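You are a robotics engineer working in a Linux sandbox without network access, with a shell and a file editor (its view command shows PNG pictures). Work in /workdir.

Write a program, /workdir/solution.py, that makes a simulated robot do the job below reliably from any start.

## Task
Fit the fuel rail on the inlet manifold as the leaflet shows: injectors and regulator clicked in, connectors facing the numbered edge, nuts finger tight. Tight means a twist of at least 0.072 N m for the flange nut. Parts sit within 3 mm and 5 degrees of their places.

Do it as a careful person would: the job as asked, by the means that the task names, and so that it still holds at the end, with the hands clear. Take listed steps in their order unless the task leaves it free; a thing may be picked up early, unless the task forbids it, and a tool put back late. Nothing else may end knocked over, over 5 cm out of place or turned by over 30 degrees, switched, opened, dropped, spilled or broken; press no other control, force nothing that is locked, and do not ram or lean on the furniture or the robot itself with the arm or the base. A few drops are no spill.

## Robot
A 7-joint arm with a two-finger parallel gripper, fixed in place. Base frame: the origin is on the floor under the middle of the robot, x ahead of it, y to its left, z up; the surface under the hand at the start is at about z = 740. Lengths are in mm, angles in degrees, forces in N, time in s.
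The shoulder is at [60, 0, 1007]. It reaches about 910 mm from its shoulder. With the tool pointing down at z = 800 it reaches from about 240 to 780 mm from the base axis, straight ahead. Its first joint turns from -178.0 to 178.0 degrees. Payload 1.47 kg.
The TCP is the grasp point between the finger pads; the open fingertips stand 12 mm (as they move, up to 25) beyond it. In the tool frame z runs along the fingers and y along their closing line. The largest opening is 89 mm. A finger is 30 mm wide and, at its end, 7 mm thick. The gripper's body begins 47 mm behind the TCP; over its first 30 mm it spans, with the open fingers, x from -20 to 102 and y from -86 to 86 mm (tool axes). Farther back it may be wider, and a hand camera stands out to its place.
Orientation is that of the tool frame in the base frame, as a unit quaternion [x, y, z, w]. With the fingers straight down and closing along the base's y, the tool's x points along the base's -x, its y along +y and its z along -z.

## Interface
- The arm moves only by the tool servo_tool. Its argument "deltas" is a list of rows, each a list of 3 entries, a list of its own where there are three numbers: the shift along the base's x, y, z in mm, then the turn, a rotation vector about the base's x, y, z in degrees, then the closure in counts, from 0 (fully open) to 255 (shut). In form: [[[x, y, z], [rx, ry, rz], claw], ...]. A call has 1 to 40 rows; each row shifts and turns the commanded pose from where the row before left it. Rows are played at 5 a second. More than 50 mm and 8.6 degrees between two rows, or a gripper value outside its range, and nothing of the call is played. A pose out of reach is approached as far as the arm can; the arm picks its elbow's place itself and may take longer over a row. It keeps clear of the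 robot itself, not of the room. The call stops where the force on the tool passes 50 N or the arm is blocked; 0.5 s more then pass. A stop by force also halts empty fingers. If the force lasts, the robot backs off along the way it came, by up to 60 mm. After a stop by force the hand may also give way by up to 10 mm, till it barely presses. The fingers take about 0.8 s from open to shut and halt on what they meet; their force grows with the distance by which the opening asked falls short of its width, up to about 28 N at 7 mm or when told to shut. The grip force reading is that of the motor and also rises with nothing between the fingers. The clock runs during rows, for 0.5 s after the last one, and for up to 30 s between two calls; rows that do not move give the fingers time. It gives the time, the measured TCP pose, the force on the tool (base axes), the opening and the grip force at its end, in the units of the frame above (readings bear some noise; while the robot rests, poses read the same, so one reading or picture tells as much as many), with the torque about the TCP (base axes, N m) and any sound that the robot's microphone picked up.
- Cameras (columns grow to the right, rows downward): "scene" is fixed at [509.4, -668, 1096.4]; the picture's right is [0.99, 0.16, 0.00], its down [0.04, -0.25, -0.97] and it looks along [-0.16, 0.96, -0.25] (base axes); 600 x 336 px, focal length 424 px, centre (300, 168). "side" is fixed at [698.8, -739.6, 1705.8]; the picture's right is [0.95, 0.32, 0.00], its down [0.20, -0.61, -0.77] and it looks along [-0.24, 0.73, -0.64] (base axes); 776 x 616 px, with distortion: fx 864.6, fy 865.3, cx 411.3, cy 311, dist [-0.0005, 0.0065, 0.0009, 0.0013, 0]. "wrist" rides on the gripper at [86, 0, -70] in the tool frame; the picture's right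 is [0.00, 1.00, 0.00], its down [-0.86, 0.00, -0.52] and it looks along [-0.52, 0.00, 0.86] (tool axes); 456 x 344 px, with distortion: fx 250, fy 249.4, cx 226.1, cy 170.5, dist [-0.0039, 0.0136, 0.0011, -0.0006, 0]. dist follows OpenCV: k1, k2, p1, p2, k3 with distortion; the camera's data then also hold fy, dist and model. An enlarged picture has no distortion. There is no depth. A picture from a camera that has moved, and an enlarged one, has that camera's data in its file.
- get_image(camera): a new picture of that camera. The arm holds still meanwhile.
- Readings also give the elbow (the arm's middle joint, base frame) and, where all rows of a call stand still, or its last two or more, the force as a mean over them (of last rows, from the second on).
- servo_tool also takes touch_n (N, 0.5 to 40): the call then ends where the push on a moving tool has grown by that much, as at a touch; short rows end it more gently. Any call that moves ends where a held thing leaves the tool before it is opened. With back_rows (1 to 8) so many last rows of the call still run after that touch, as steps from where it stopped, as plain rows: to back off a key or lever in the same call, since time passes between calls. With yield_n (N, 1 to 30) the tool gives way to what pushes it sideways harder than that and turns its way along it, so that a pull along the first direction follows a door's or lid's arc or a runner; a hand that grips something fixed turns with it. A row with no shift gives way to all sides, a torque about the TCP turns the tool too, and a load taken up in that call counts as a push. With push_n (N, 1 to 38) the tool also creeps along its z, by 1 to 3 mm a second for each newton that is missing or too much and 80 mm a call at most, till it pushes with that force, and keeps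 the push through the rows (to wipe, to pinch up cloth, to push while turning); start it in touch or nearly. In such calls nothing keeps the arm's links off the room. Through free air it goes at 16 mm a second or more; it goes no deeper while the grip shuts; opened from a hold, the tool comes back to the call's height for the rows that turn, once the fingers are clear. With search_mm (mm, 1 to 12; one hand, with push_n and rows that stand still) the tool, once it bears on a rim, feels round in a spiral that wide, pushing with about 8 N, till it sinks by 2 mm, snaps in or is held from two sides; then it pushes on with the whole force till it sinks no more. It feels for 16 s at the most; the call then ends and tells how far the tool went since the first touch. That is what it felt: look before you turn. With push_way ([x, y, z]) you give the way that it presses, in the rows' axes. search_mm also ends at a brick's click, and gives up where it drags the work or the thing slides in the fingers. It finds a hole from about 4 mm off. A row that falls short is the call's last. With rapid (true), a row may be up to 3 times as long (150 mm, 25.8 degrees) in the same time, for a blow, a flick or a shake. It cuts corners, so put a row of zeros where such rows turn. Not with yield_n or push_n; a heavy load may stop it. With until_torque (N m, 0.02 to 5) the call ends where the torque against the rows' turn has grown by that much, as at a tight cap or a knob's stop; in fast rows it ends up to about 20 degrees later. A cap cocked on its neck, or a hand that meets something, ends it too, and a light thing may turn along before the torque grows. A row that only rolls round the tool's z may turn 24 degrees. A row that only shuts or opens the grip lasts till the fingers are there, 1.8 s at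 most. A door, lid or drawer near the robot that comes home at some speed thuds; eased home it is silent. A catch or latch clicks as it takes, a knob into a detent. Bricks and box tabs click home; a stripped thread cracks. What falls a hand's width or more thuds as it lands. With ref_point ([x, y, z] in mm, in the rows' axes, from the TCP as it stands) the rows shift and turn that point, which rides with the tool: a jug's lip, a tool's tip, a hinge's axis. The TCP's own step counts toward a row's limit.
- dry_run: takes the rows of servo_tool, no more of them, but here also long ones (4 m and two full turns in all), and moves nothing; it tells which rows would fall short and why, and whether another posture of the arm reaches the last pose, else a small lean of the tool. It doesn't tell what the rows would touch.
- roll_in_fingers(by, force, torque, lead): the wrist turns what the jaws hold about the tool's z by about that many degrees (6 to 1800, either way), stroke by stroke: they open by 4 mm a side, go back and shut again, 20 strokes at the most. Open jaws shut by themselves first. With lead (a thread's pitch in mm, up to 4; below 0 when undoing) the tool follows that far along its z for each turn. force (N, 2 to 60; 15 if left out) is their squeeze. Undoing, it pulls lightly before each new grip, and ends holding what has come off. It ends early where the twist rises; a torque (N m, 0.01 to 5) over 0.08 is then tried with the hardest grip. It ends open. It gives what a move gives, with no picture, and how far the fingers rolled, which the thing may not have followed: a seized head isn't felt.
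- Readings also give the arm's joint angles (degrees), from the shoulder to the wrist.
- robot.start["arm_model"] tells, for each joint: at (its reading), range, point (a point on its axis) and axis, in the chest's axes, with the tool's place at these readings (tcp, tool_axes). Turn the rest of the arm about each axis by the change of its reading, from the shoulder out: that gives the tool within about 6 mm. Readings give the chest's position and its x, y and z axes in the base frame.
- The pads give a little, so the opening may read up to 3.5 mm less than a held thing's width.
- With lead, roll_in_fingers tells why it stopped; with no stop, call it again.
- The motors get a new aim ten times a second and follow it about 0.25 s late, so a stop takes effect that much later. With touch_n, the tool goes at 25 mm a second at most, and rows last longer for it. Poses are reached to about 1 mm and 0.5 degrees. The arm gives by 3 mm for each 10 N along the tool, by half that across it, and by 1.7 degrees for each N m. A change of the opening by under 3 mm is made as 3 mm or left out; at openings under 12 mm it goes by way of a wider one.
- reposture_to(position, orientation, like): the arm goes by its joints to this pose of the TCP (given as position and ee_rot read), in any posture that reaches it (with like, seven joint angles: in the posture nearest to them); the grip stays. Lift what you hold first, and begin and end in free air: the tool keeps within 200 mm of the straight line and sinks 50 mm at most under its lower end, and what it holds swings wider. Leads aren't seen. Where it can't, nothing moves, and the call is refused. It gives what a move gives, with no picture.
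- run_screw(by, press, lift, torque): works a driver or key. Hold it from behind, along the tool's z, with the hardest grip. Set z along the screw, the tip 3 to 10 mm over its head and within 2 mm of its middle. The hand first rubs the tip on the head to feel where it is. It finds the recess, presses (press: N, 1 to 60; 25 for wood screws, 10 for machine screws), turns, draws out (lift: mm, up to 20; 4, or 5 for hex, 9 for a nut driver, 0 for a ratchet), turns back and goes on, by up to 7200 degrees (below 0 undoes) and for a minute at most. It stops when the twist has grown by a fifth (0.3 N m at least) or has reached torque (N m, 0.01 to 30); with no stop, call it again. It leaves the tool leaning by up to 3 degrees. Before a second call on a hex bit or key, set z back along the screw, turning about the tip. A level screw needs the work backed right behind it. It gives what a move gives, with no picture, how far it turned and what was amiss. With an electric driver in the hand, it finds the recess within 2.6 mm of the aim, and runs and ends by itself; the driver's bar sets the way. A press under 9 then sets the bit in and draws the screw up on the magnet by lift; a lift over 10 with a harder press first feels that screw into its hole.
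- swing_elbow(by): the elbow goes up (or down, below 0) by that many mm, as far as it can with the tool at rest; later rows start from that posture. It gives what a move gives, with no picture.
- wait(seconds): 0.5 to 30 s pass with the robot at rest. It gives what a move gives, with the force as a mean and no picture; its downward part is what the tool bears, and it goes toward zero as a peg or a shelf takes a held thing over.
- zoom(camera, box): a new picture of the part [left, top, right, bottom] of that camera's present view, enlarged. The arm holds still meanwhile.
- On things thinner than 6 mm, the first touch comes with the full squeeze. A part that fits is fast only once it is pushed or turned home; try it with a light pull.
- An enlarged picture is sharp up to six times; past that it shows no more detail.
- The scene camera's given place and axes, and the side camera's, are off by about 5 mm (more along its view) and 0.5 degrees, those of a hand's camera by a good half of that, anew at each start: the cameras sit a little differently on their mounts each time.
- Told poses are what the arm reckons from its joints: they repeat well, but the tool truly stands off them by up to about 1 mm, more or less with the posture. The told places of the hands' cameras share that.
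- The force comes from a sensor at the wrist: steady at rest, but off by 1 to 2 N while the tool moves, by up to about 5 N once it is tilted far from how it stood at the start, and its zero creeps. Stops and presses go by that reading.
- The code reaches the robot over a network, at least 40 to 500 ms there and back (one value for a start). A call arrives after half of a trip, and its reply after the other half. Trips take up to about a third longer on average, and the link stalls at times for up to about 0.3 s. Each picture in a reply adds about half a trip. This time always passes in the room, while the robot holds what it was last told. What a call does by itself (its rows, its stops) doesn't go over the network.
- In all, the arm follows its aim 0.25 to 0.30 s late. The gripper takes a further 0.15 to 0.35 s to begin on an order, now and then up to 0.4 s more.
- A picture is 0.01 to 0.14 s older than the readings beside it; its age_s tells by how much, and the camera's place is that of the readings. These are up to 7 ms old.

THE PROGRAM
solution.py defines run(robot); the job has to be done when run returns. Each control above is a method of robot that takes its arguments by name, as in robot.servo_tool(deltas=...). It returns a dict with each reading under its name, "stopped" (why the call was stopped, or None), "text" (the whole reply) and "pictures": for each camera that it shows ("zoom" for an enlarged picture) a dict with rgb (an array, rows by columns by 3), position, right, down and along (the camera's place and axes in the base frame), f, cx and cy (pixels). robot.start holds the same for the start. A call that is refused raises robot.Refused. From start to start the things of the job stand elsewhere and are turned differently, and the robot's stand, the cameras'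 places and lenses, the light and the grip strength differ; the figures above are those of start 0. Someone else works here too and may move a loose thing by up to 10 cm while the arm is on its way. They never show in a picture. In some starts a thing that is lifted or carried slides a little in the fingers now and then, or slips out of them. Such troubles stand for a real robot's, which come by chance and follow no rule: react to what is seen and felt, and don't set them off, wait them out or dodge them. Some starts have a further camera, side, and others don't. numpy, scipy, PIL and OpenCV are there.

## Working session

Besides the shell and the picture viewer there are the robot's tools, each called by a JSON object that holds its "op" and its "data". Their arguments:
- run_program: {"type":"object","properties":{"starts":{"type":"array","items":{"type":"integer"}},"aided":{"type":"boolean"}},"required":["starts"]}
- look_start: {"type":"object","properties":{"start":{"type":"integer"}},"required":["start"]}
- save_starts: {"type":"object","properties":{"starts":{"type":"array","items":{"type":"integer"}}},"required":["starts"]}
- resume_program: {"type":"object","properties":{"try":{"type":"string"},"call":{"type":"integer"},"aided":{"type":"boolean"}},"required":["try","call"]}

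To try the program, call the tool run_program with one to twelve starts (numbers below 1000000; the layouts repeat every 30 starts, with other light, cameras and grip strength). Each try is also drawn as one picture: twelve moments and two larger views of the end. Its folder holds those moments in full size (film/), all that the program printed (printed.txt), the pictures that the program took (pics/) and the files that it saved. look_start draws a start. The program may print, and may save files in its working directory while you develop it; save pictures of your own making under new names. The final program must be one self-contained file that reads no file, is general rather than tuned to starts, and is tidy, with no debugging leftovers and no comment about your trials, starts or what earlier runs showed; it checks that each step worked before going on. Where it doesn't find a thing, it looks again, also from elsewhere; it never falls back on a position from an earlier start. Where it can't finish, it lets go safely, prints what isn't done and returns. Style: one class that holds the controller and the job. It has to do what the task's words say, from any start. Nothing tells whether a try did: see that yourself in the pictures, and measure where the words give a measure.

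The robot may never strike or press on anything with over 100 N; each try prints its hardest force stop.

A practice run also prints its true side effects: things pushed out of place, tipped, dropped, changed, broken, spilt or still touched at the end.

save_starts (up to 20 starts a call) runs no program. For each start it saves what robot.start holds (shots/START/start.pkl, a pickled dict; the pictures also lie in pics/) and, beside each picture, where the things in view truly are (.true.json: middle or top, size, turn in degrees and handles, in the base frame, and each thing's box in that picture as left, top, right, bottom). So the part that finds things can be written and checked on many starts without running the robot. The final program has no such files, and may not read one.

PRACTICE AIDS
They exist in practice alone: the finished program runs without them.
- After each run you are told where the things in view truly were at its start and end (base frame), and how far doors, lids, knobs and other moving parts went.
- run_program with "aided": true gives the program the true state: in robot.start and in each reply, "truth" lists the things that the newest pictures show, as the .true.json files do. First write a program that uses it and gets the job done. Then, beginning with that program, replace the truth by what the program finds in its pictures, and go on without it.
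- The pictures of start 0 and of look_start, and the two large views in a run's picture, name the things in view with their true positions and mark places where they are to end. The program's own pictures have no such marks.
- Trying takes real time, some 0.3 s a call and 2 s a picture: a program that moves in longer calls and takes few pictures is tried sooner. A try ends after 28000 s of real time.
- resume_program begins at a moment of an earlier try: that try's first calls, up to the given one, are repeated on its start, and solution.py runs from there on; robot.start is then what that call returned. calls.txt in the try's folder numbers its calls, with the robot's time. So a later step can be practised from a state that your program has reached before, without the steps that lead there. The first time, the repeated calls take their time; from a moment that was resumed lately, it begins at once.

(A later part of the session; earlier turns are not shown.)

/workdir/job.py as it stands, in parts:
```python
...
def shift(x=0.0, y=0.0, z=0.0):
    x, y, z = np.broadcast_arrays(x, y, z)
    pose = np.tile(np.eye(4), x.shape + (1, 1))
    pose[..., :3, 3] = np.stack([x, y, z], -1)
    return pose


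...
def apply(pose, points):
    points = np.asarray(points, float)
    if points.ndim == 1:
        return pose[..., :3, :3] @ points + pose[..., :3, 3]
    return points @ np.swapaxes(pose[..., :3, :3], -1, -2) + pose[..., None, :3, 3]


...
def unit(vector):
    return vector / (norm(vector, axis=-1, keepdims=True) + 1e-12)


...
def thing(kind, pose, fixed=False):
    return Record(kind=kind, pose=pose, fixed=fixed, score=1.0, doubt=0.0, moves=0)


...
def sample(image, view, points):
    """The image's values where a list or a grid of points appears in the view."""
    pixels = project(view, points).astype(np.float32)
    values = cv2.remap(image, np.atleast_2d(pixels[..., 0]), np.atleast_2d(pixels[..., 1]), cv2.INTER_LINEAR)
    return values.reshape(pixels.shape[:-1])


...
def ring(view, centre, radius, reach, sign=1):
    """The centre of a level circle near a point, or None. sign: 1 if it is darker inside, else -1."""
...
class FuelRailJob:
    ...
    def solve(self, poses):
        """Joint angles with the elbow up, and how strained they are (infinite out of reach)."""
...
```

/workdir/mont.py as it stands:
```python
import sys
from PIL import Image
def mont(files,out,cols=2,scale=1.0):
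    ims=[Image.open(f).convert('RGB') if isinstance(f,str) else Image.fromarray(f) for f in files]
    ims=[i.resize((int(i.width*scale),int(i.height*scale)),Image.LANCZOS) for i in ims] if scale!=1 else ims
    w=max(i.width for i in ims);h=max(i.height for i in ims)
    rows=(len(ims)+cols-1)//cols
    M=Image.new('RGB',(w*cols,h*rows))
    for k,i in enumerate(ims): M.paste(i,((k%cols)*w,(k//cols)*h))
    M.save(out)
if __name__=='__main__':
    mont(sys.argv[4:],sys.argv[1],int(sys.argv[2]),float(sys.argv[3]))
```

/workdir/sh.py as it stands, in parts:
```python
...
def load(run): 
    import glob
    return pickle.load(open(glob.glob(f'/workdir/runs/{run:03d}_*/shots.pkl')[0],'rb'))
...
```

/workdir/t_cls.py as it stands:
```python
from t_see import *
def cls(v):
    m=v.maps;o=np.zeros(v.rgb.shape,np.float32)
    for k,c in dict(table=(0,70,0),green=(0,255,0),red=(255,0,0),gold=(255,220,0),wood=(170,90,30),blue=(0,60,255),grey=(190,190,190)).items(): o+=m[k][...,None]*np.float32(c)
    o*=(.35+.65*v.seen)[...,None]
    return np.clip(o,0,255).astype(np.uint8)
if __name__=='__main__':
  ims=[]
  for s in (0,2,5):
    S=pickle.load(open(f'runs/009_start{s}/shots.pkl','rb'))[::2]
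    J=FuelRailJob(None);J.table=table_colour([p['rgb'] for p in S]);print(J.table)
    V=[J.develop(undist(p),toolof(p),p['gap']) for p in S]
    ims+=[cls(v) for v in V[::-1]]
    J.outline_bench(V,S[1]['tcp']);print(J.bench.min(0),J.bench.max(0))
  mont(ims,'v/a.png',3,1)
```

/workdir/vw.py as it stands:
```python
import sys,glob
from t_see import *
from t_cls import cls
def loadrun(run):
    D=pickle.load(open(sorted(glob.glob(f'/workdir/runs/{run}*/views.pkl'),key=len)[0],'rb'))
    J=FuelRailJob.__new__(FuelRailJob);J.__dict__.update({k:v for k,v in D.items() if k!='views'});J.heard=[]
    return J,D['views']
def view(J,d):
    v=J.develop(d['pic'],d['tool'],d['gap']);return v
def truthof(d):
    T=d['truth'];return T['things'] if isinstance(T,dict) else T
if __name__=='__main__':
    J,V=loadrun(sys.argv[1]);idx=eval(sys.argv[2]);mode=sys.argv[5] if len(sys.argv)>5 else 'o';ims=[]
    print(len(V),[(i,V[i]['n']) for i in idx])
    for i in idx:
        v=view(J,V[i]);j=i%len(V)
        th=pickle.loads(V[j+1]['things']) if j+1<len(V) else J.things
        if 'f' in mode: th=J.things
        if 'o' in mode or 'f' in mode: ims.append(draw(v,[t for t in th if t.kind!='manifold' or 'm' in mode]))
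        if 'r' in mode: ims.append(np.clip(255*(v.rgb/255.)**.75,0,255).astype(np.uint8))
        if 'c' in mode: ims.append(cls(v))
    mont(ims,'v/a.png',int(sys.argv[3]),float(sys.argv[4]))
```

```bash
cd /workdir && grep -B4 -A6 "the rail slipped\|the spacer slipped\|the regulator slipped" runs/*/log.txt | cut -c1-260; python3 - <<'E'
import json,glob
f=sorted(glob.glob('shots/0/*.true.json')+glob.glob('shots/0/pics/*.true.json'))[0]
d=json.load(open(f));print(f)
for t in (d['things'] if isinstance(d,dict) else d): print(t)
E
```

```text
runs/018_start2/log.txt-[673 1308s]   plan 5.3 False
runs/018_start2/log.txt-[679 1317s] in_hand T[-0.4, -1.4, -0.0] y172 t0 vs y0 t0 #156
runs/018_start2/log.txt-[679 1317s] take spacer gap 17.6 w 19 cost 3.7 z [0.0, 0.0, -1.0] err [0.6, -0.2, 0.8]
runs/018_start2/log.txt-[681 1320s]    ! stopped in row 5: the held thing left the tool; the commande None [] [559.3, 156.9, 887.5] F [0.4, 0.3, 0.8] gap 0.0
runs/018_start2/log.txt:[681 1320s] Trying again: the spacer slipped.
runs/018_start2/log.txt-[700 1349s] survey inj2 reg2 rai2 reg2 nut1 nut2 spa1 spa212(40) spa490(44)
runs/018_start2/log.txt-[700 1349s] >> fit_spacer [96.5, 32.2, 133.5]
runs/018_start2/log.txt-[702 1357s] find_ring [-0.7, -0.1, 0.0]
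runs/018_start2/log.txt-[707 1364s] examine True spacer@[504.1, 97.7, 750.0] ax[0.0, 0.0, 1.0] yaw0.0 m0.00 s1.00 T[-1.1, -0.7, 0.0] y37 t180
runs/018_start2/log.txt-[707 1364s]   plan 6.0 False
runs/018_start2/log.txt-[713 1372s] in_hand T[-1.1, -1.2, 0.0] y37 t180 vs y0 t0 #167
--
runs/018_start2/log.txt-[731 1402s]   plan 14.3 False
runs/018_start2/log.txt-[738 1412s] in_hand T[-0.8, 0.2, -0.2] y139 t0 vs y139 t0 #173
runs/018_start2/log.txt-[738 1412s] take rail gap 22.8 w 22 cost 12.4 z [0.0, 0.0, -1.0] err [-0.0, -0.0, -0.1]
runs/018_start2/log.txt-[740 1416s]    ! stopped in row 4: the held thing left the tool; the commande None [] [360.1, 352.1, 934.8] F [0.0, 0.5, 1.2] gap 0.0
runs/018_start2/log.txt:[740 1416s] Trying again: the rail slipped.
runs/018_start2/log.txt-[762 1448s] survey inj2 reg2 rai2 reg2 nut1 nut3
runs/018_start2/log.txt-[762 1448s] >> fit_rail
runs/018_start2/log.txt-[767 1462s] examine True rail@[405.3, 312.4, 761.8] ax[0.0, 0.0, 1.0] yaw138.1 m0.85 s0.73 T[-0.6, 0.5, 0.2] y138 t0
runs/018_start2/log.txt-[767 1462s]   plan 14.4 False
runs/018_start2/log.txt-[773 1471s] in_hand T[-1.2, 1.1, -0.2] y138 t0 vs y138 t0 #183
runs/018_start2/log.txt-[773 1471s] take rail gap 22.8 w 22 cost 12.5 z [0.0, 0.0, -1.0] err [-0.7, -0.3, -0.6]
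--
runs/018_start5/log.txt-[945 2113s]   plan 13.6 False
runs/018_start5/log.txt-[952 2132s] in_hand T[-0.6, 0.4, 0.0] y176 t90 vs y178 t90 #207
runs/018_start5/log.txt-[952 2132s] take regulator gap 42.0 w 42 cost 5.3 z [0.02, 0.77, -0.64] err [0.2, -0.2, 0.3]
runs/018_start5/log.txt-[954 2140s]    ! stopped in row 23: the held thing left the tool; the command None [] [619.9, -165.7, 841.2] F [-0.1, 0.8, 0.5] gap 0.0
runs/018_start5/log.txt:[954 2140s] Trying again: the regulator slipped.
runs/018_start5/log.txt-[973 2170s] survey inj2 reg1 reg3
runs/018_start5/log.txt-[973 2170s] >> fit_regulator
runs/018_start5/log.txt-[975 2176s] find_ring None
runs/018_start5/log.txt-[980 2182s] standing None T[131.0, -77.2, -129.3] y1 t77
runs/018_start5/log.txt-[980 2182s] Trying again: the regulator is not in its place.
runs/018_start5/log.txt-[1001 2212s] survey inj2 reg1 reg2 nut295(44) nut273(46)
shots/0/pics/000_scene.true.json
{'name': 'fuel rail', 'centre': [358.0, 240.0, 762.0], 'size': [398.0, 54.0, 44.0], 'yaw': -44.0, 'tilt': 0, 'foot_top_z': [740.0, 784.0], 'box': [245, 187, 356, 243]}
{'name': 'rail spacer', 'centre': [602.0, -80.0, 750.0], 'size': [19.0, 19.0, 20.0], 'yaw': 108.0, 'tilt': 0, 'foot_top_z': [740.0, 760.0], 'box': [414, 286, 428, 304]}
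{'name': 'rail spacer', 'centre': [595.0, 184.0, 750.0], 'size': [19.0, 19.0, 20.0], 'yaw': 80.0, 'tilt': 0, 'foot_top_z': [740.0, 760.0], 'box': [398, 221, 408, 233]}
{'name': 'fuel injector', 'centre': [135.0, 405.0, 750.0], 'size': [21.0, 37.0, 67.0], 'yaw': 24.0, 'tilt': 90, 'foot_top_z': [737.0, 762.0], 'box': [219, 181, 234, 192]}
{'name': 'fuel injector', 'centre': [214.0, 390.0, 750.0], 'size': [21.0, 37.0, 67.0], 'yaw': 38.0, 'tilt': 90, 'foot_top_z': [737.0, 762.0], 'box': [247, 183, 261, 195]}
{'name': 'fuel injector', 'centre': [249.0, 525.0, 751.0], 'size': [21.0, 37.0, 67.0], 'yaw': 129.0, 'tilt': 85, 'foot_top_z': [734.0, 768.0], 'box': [264, 173, 283, 181]}
{'name': 'fuel injector', 'centre': [106.0, 658.0, 750.0], 'size': [21.0, 37.0, 67.0], 'yaw': -137.0, 'tilt': 90, 'foot_top_z': [737.0, 762.0], 'box': [236, 160, 249, 165]}
{'name': 'pressure regulator', 'centre': [499.0, 1.0, 761.0], 'size': [42.0, 42.0, 61.0], 'yaw': 43.0, 'tilt': 90, 'foot_top_z': [740.0, 782.0], 'box': [339, 247, 368, 272]}
{'name': 'flange nut', 'centre': [205.0, 299.0, 745.0], 'size': [13.0, 15.0, 10.0], 'yaw': -171.0, 'tilt': 0, 'foot_top_z': [740.0, 750.0], 'box': [237, 199, 243, 205]}
{'name': 'flange nut', 'centre': [526.0, 84.0, 745.0], 'size': [13.0, 15.0, 10.0], 'yaw': -58.0, 'tilt': 0, 'foot_top_z': [740.0, 750.0], 'box': [365, 244, 374, 252]}
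{'name': 'injector block', 'centre': [148.0, 559.0, 751.0], 'size': [116.0, 124.0, 22.0], 'yaw': -45.0, 'tilt': 0, 'foot_top_z': [740.0, 762.0], 'box': [220, 162, 273, 183]}
{'name': 'fuel rail leaflet', 'centre': [585.0, 484.0, 873.0], 'size': [420.0, 193.0, 265.0], 'yaw': -42.0, 'tilt': 0, 'foot_top_z': [740.0, 1005.0], 'box': [326, 88, 483, 218]}
```

```bash
cd /workdir && grep -h -B3 "slipped" runs/*/log.txt | grep -v "in_hand\|plan" | cut -c1-200; sed -n 1,80p t_see.py; cat t_sm.py | head -40
```

```text
[65 166s] take injector gap 37.2 w 37.4 cost 12.6 z [0.14, 0.24, -0.96] err [0.2, -0.1, 0.8]
[66 168s]    ! stopped in row 4: the held thing left the tool; the commande None [] [471.3, -303.3, 812.7] F [0.0, 0.1, 0.2] gap 23.7
[66 168s] Trying again: the injector slipped.
[67 170s] Trying again: the injector slipped.
--
[47 114s] take injector gap 37.2 w 37.4 cost 9.3 z [-0.5, -0.04, -0.86] err [0.4, -0.1, 0.3]
[48 116s]    ! stopped in row 4: the held thing left the tool; the commande None [] [369.7, 205.6, 811.6] F [0.5, -0.5, 1.3] gap 25.9
[48 116s] Trying again: the injector slipped.
[49 118s] Trying again: the injector slipped.
--
[332 810s] take injector gap 37.2 w 37.4 cost 16.7 z [0.27, 0.03, -0.96] err [0.1, 0.3, 0.7]
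[334 815s]    ! stopped in row 6: the held thing left the tool; the commande None [] [393.8, 425.4, 814.4] F [0.1, 0.5, -0.3] gap 0.0
[334 815s] Trying again: the injector slipped.
--
[370 893s] take injector gap 37.2 w 37.4 cost 16.1 z [0.28, -0.02, -0.96] err [-0.2, 0.0, 0.9]
[371 896s]    ! stopped in row 4: the held thing left the tool; the commande None [] [358.1, 438.8, 812.5] F [-0.1, 0.1, -0.5] gap 0.0
[371 896s] Trying again: the injector slipped.
--
[304 685s] take injector gap 66.7 w 67 cost 11.2 z [0.0, 0.0, -1.0] err [-0.3, 0.5, 0.8]
[305 687s]    ! stopped in row 4: the held thing left the tool; the commande None [] [229.1, 596.6, 803.6] F [-0.1, -0.9, 0.2] gap 37.3
[305 687s] Trying again: the injector slipped.
--
[388 888s] take injector gap 37.3 w 37.4 cost 9.4 z [-0.14, 0.07, -0.99] err [0.2, 0.3, 0.3]
[391 894s]    ! stopped in row 6: the held thing left the tool; the commande None [] [221.8, 584.3, 807.6] F [0.2, -0.6, 0.4] gap 6.9
[391 894s] Trying again: the injector slipped.
--
[679 1317s] take spacer gap 17.6 w 19 cost 3.7 z [0.0, 0.0, -1.0] err [0.6, -0.2, 0.8]
[681 1320s]    ! stopped in row 5: the held thing left the tool; the commande None [] [559.3, 156.9, 887.5] F [0.4, 0.3, 0.8] gap 0.0
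[681 1320s] Trying again: the spacer slipped.
--
[738 1412s] take rail gap 22.8 w 22 cost 12.4 z [0.0, 0.0, -1.0] err [-0.0, -0.0, -0.1]
[740 1416s]    ! stopped in row 4: the held thing left the tool; the commande None [] [360.1, 352.1, 934.8] F [0.0, 0.5, 1.2] gap 0.0
[740 1416s] Trying again: the rail slipped.
--
[952 2132s] take regulator gap 42.0 w 42 cost 5.3 z [0.02, 0.77, -0.64] err [0.2, -0.2, 0.3]
[954 2140s]    ! stopped in row 23: the held thing left the tool; the command None [] [619.9, -165.7, 841.2] F [-0.1, 0.8, 0.5] gap 0.0
[954 2140s] Trying again: the regulator slipped.
import pickle,sys,time,numpy as np,cv2
from job import *
from mont import mont
def undist(p):
    if 'dist' not in p: return p
    K=np.array([[p['f'],0,p['cx']],[0,p['fy'],p['cy']],[0,0,1]]);K2=K.copy();K2[1,1]=p['f']
    q=dict(p);q['rgb']=cv2.undistort(p['rgb'],K,np.array(p['dist']),None,K2);return q
def toolof(p):
    T=np.eye(4);T[:3,:3]=p['R'];T[:3,3]=p['tcp'];return T
def draw(view,things,k=1):
    im=cv2.resize(view.rgb,None,fx=k,fy=k,interpolation=cv2.INTER_CUBIC); im=np.clip(255*(im/255.)**.75,0,255).astype(np.uint8)
    for t in things:
        for s in SHAPES[t.kind]:
            P=apply(t.pose,s.corners)
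            if apply(inv(view.pose),P)[:,2].min()<10: continue
            uv=(project(view,P)+.5)*k-.5
            cv2.polylines(im,[cv2.convexHull(np.int32(uv*8))],True,(255,0,255) if t.kind=='nut' else (255,255,0),1,cv2.LINE_AA,3)
    return im
NAMES={'injector':'fuel injector','rail':'fuel rail','regulator':'pressure regulator','nut':'flange nut','spacer':'rail spacer','leaflet':'fuel rail leaflet'}
def terr(t,T):
    c=apply(t.pose,(CORNERS[t.kind].min(0)+CORNERS[t.kind].max(0))/2)
    L=[x for x in T if x['name']==NAMES.get(t.kind,t.kind)]
    return min([norm(c[:2]-x['centre'][:2]) for x in L],default=-1)
if __name__=='__main__':
  ims=[]
  for s in eval(sys.argv[1]):
    S=pickle.load(open(f'runs/009_start{s}/shots.pkl','rb'))[::2]
    T=sum([p['truth']['things'] if isinstance(p['truth'],dict) else p['truth'] for p in S],[])
    J=FuelRailJob(None);J.table=table_colour([p['rgb'] for p in S])
    V=[J.develop(undist(p),toolof(p),p['gap']) for p in S]
    c=S[1]['tcp'];J.outline_bench(V,c)
    print('start',s)
    for kind in LOOKS:
        t0=time.time();F=J.search(kind,V,c,700)
        print('  ',kind,f'{time.time()-t0:.1f}s',[(round(t.match,2),round(t.score,2),round(float(terr(t,T))))+((round(float(t.shade),2),) if kind in ('nut','spacer') else ()) for t in F])
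        F=F[:LOOKS[kind].count]
        if kind=='manifold': F[0].fixed=True
        if kind!='spacer': J.things+=F
    ims+=[draw(v,J.things) for v in V[::-1]]
  mont(ims,'v/a.png',3,1.2)
from vw import *
from harness import desc,r1
def surveys(run):
    J,V=loadrun(run);k=[i for i,d in enumerate(V) if abs(d['tool'][2,3]-1060)<4 and d['pic']['f']<300]
    for a in range(0,len(k)-6,7):
        g=k[a:a+7]
        if g[-1]-g[0]!=6: continue
        W=[view(J,V[i]) for i in g];T=list({(t['name'],tuple(t['centre'])):t for i in g for t in truthof(V[i])}.values())
        J.things=pickle.loads(V[g[-1]+1]['things']) if g[-1]+1<len(V) else J.things
        yield J,W,T
if __name__=='__main__':
  ims=[]
  for run in ['015_start3','015_start7','015_start12','015_start9']:
    J,W,T=next(surveys(run))
    for t in T:
        if t['name'] in('flange nut','rail spacer'):
            c=np.array(t['centre']);g=level_grid(c,30,.5)
            for v in W: v.maps.update(r=v.rgb[...,0].astype(np.float32),g=v.rgb[...,1].astype(np.float32),b=v.rgb[...,2].astype(np.float32))
            m=mosaic(W,[v.seen for v in W],['r','g','b','grey','table'],g)
            ims.append(np.vstack([np.clip(255*(np.dstack([m['r'],m['g'],m['b']])/255)**.7,0,255),np.dstack([m['grey']*255,m['table']*120+m['grey']*135,m['grey']*255])]).astype(np.uint8))
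  mont(ims,'v/a.png',16,.85)
```

```bash
cd /workdir && grep -h -A22 ">> fit_nut" runs/018_start5/log.txt | cut -c1-230 | head -40; grep -h -A12 ">> fit_rail" runs/018_start5/log.txt | cut -c1-230
```

```text
[868 1695s] >> fit_nut [-96.5, 32.2, 133.5]
[871 1699s] find_ring [-0.4, -1.0, 0.0]
[877 1710s] examine True nut@[760.0, -5.1, 745.0] ax[0.0, 0.0, 1.0] yaw0.0 m0.00 s1.00 T[0.0, -0.9, 0.0] y33 t0
[877 1710s]   plan 8.4 False
[883 1719s] in_hand T[0.0, -0.9, 0.0] y31 t0 vs y0 t0 #192
[883 1719s] take nut gap 13.1 w 13.8 cost 6.6 z [0.0, 0.0, -1.0] err [-0.7, 0.0, -0.2]
[887 1728s] in_hand T[-0.3, -0.3, 0.3] y60 t0 vs y30 t0 #193
[888 1731s]   ins [ 0.5 -0.4  0.2] [-0.1  0.1  0.1] [0.2, 0.6, 1.3]
[892 1796s]   rolled 1060.0 None [ 0.8  0.3 -3.5]
[893 1855s]   rolled 1960.0 None [ 0.5  0.4 -7.1]
[894 1888s]    ! the twist at the wrist rose to the torque asked for None [] [553.4, 247.0, 886.4] F [-0.2, 1.2, 0.7] gap 21.3
[894 1888s]   rolled 2168.0 the twist at the wrist rose to the torque asked for [ 0.8  0.7 -7.3]
[896 1890s]    ! stopped in row 3: the torque grew by the amount asked; the c None [] [553.5, 247.0, 886.4] F [0.4, 1.0, 0.8] gap 12.7
[896 1890s]   tight stopped in row 3: the torque grew by the amount asked; the commanded pose is now the measured one 12.7 [-0.13, -0.03, -0.06]
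[903 1898s] >> fit_nut [96.5, 32.2, 133.5]
[905 1901s] find_ring [-0.3, 0.0, 0.0]
[910 1908s] examine True nut@[684.1, -17.4, 745.0] ax[0.0, 0.0, 1.0] yaw0.0 m0.00 s1.00 T[-0.1, -1.6, 0.0] y-160 t0
[910 1908s]   plan 16.6 False
[916 1918s] in_hand T[-0.2, -1.2, 0.0] y-150 t2 vs y0 t0 #199
[916 1918s] take nut gap 13.1 w 13.8 cost 15.0 z [0.0, 0.0, -1.0] err [0.2, 0.5, 0.5]
[919 1923s] in_hand T[0.4, -0.4, 0.5] y-150 t1 vs y0 t0 #200
[920 1926s]   ins [0.4 0.  5.9] [ 0.1  0.1 -0.3] [-0.3, 0.3, 1.5]
[921 1930s]   ins [-0.1 -0.3  0.2] [-0.3 -0.1 -0.3] [-0.8, 1.0, 6.6]
[925 1995s]   rolled 1050.0 None [ 0.1 -0.2 -6.6]
[926 2064s]   rolled 2130.0 None [  0.6  -0.1 -10.4]
[927 2086s]    ! the twist at the wrist rose to the torque asked for None [] [553.8, 54.4, 885.1] F [0.2, 1.0, 0.4] gap 21.3
[927 2086s]   rolled 2230.0 the twist at the wrist rose to the torque asked for [  0.4  -0.3 -10.3]
[929 2088s]    ! stopped in row 2: the torque grew by the amount asked; the c None [] [553.9, 54.4, 885.1] F [0.5, 1.5, 0.4] gap 12.7
[929 2088s]   tight stopped in row 2: the torque grew by the amount asked; the commanded pose is now the measured one 12.7 [-0.16, -0.03, 0.09]
[936 2096s] >> fit_regulator
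[938 2098s] find_ring [-0.3, 1.1, 0.0]
[945 2113s] examine True regulator@[645.4, -91.4, 761.0] ax[-0.07, -1.0, -0.0] yaw176.1 m0.72 s0.67 T[-0.4, 0.4, 0.0] y85 t90
[945 2113s]   plan 13.6 False
[952 2132s] in_hand T[-0.6, 0.4, 0.0] y176 t90 vs y178 t90 #207
[952 2132s] take regulator gap 42.0 w 42 cost 5.3 z [0.02, 0.77, -0.64] err [0.2, -0.2, 0.3]
[954 2140s]    ! stopped in row 23: the held thing left the tool; the command None [] [619.9, -165.7, 841.2] F [-0.1, 0.8, 0.5] gap 0.0
[954 2140s] Trying again: the regulator slipped.
[848 1652s] >> fit_rail
[853 1659s] examine True rail@[382.8, 208.7, 761.7] ax[0.0, 0.0, 1.0] yaw64.9 m0.76 s0.79 T[0.7, -0.5, 0.3] y65 t0
[853 1659s]   plan 6.6 False
[859 1669s] in_hand T[0.2, 0.3, 0.2] y65 t0 vs y65 t0 #187
[859 1669s] take rail gap 22.8 w 22 cost 5.4 z [0.0, 0.0, -1.0] err [-0.2, 0.6, 0.3]
[862 1679s] in_hand T[-1.1, -1.1, 0.9] y-90 t1 vs y-90 t0 #188
[863 1682s]   ins [ 0.1  0.4 19.5] [-0.2 -0.  -0.1] [-0.1, 0.9, -2.8]
[864 1685s]   ins [-0.1 -1.   0.9] [0.2 0.  0. ] [0.9, 0.7, -2.0]
[865 1690s]   press False [ 0.4  0.2 -1.1] [ 0.1 -0.7 -0.1] [-1.3, -0.9, 9.9] [-0.16, 0.04, -0.01]
[868 1695s] >> fit_nut [-96.5, 32.2, 133.5]
[871 1699s] find_ring [-0.4, -1.0, 0.0]
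[877 1710s] examine True nut@[760.0, -5.1, 745.0] ax[0.0, 0.0, 1.0] yaw0.0 m0.00 s1.00 T[0.0, -0.9, 0.0] y33 t0
[877 1710s]   plan 8.4 False
```

```bash
cd /workdir && cat > t_ver.py <<'E'
from vw import *
import re
def steps(run):
    L=open(f'runs/{run}/log.txt').read()
    return [(int(a),b,c) for a,b,c in re.findall(r'\[(\d+) \d+s\] >> (\w+) ?(.*)',L)]
def groups(run):
    J,V=loadrun(run);S=steps(run)+[(10**6,'end','')]
    for (a,name,arg),(b,_,_) in zip(S,S[1:]):
        yield J,name,eval(arg) if arg else None,[d for d in V if a<d['n']<=b]
if __name__=='__main__':
    ims=[]
    for run in ['018_start0','018_start2','018_start5']:
        for J,name,arg,D in groups(run):
            if name in('fit_spacer','fit_nut') and arg[0]<0 and D[-1]['pic']['f']>300:
                for d in (D[0],D[-2],D[-1]): ims.append(np.clip(255*(d['pic']['rgb']/255.)**.75,0,255).astype(np.uint8))
    print(len(ims));mont(ims,'v/a.png',6,.55)
E
python3 t_ver.py
```

```text
18
```

View /workdir/v/a.png

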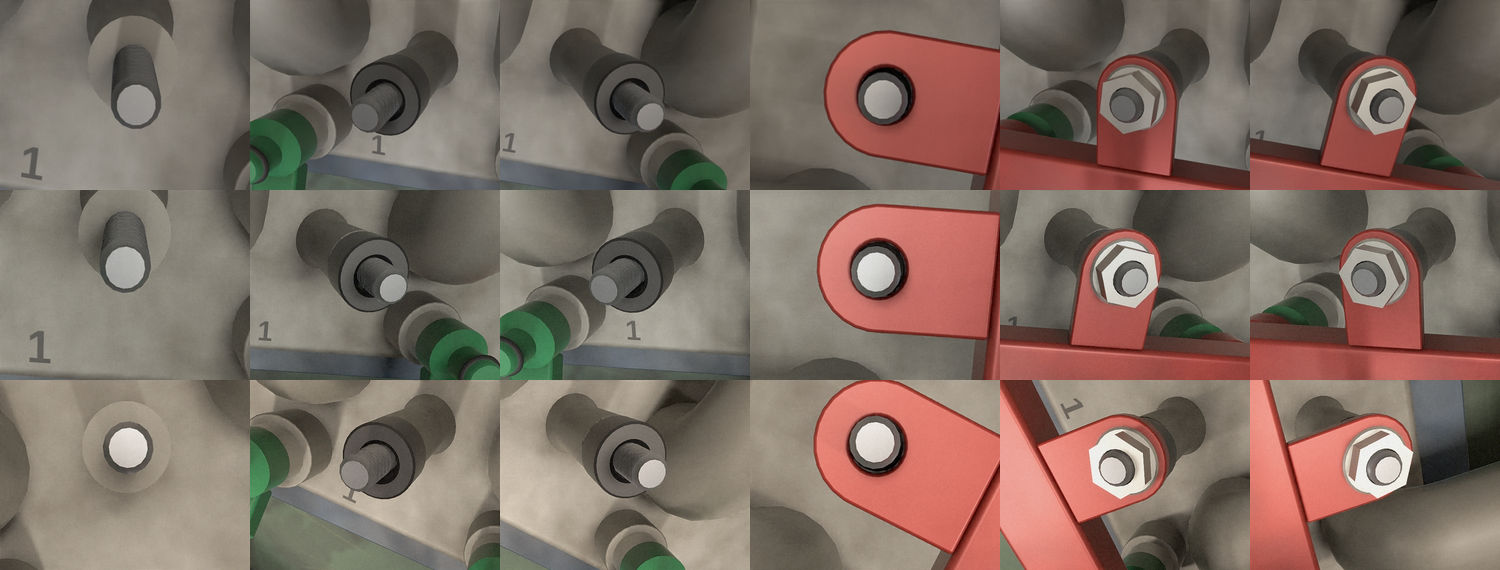

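```bash
cd /workdir && cat > t_ver2.py <<'E'
from t_ver import *
for run in ['018_start0','018_start2','018_start5']:
    for J,name,arg,D in groups(run):
        if name in('fit_spacer','fit_nut') and D[-1]['pic']['f']>300:
            top=apply(J.manifold.pose,arg);o=[]
            for d in (D[0],D[-2],D[-1]):
                v=view(J,d)
                if name=='fit_spacer':
                    c=top-19.5*UP;m=lambda r:np.median(sample(v.maps['light'],v,c+r*AROUND))
                    r=[ring(v,c,R,2,s) for R,s in((5.5,1),(9.5,1),(8.9,-1))]
                    o.append(f"{m(7.3)/m(11.5):.2f} "+' '.join('-' if x is None else f'{norm(x-c):.1f}' for x in r))
                else:
                    c=top-14.5*UP;o.append(' '.join(f"{sample(v.maps['red'],v,c+r*AROUND).mean():.2f}" for r in(6.5,7,7.5,10)))
            print(run,name,' | '.join(o))
E
python3 t_ver2.py
```

```text
018_start0 fit_spacer 0.99 - - - | 0.57 0.8 1.0 - | 1.41 0.9 - 0.9
018_start0 fit_spacer 0.95 - - - | 1.39 0.6 - 0.6 | 0.66 0.6 0.8 -
018_start0 fit_nut 1.00 1.00 1.00 0.71 | 0.01 0.00 0.03 0.83 | 0.00 0.00 0.17 0.75
018_start0 fit_nut 0.99 1.00 1.00 1.00 | 0.00 0.00 0.00 0.78 | 0.00 0.00 0.00 0.81
018_start2 fit_spacer 1.00 - - - | 1.41 1.0 - 1.0 | 0.85 1.1 1.2 -
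018_start2 fit_spacer 1.24 - - - | 0.67 0.8 0.6 0.8 | 1.34 0.7 - 0.7
018_start2 fit_nut 1.00 1.00 1.00 0.76 | 0.03 0.00 0.03 0.71 | 0.00 0.00 0.00 0.82
018_start2 fit_nut 1.00 1.00 1.00 1.00 | 0.00 0.00 0.00 0.87 | 0.03 0.04 0.02 0.79
018_start5 fit_spacer 1.02 - - - | 0.44 1.6 1.7 - | 1.16 1.3 - 1.3
018_start5 fit_spacer 0.99 - - - | 0.98 1.0 0.9 1.0 | 0.88 0.9 0.8 0.9
018_start5 fit_nut 1.00 1.00 1.00 0.82 | 0.00 0.00 0.05 0.72 | 0.00 0.00 0.00 0.75
018_start5 fit_nut 1.00 1.00 1.00 1.00 | 0.00 0.01 0.00 0.75 | 0.00 0.00 0.00 0.75
```

```bash
cd /workdir && cat > t_ver3.py <<'E'
from t_ver import *
def meet(views,points):
    eyes=np.array([v.pose[:3,3] for v in views]);rays=unit(np.array(points)-eyes)
    across=np.eye(3)-rays[:,:,None]*rays[:,None]
    return np.linalg.solve(across.sum(0),(across@eyes[...,None]).sum(0))[:,0]
for run in ['018_start0','018_start2','018_start5']:
    for J,name,arg,D in groups(run):
        if name in('fit_nut',) and D[-1]['pic']['f']>300:
            top=apply(J.manifold.pose,arg);W=[view(J,d) for d in D[-2:]];o=[]
            for z in (14.5,11,7.2):
                t=fit(thing('nut',shift(*top-z*UP)),W,(2,2,8,.01,.01,.01),4,colours=['grey'])
                o.append((t.pose[:3,3]-top+14.5*UP).round(1).tolist()+[round(t.score,2)])
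            m=[ring(v,top-1*UP,4.4,3) for v in W];s=[ring(v,top,3,3,-1) for v in W]
            print(run,o,None if any(x is None for x in m) else (meet(W,m)-top+4.5*UP).round(1),None if any(x is None for x in s) else (meet(W,s)-top).round(1))
E
python3 t_ver3.py
```

```text
018_start0 [[0.7, -0.3, 1.1, 0.88], [0.7, -0.3, 1.1, 0.88], [0.7, -0.3, 1.1, 0.88]] [ 0.6 -0.3  1.6] None
018_start0 [[-0.1, 0.4, 1.3, 0.85], [-0.1, 0.4, 1.3, 0.85], [-0.1, 0.4, 1.4, 0.85]] [-0.1  0.4  1.8] None
018_start2 [[0.5, -0.3, 1.0, 0.87], [0.5, -0.3, 1.0, 0.87], [0.5, -0.3, 1.1, 0.87]] [ 0.4 -0.3  1.7] [ 0.4 -0.3  0.7]
018_start2 [[-0.2, 0.4, 0.5, 0.83], [-0.2, 0.4, 0.5, 0.83], [-0.2, 0.4, 0.5, 0.83]] [-0.3  0.3  0.8] [-0.3  0.3 -0.1]
018_start5 [[-0.0, -0.7, 1.0, 0.61], [-0.0, -0.7, 1.0, 0.61], [-0.0, -0.7, 1.1, 0.61]] [-0.1 -0.6  1.4] [-0.1 -0.6  0.5]
018_start5 [[-0.1, -0.1, 1.6, 0.84], [-0.1, -0.1, 1.7, 0.84], [-0.1, -0.1, 1.7, 0.84]] [-0.1 -0.1  2.1] [-0.1 -0.2  1.1]
```

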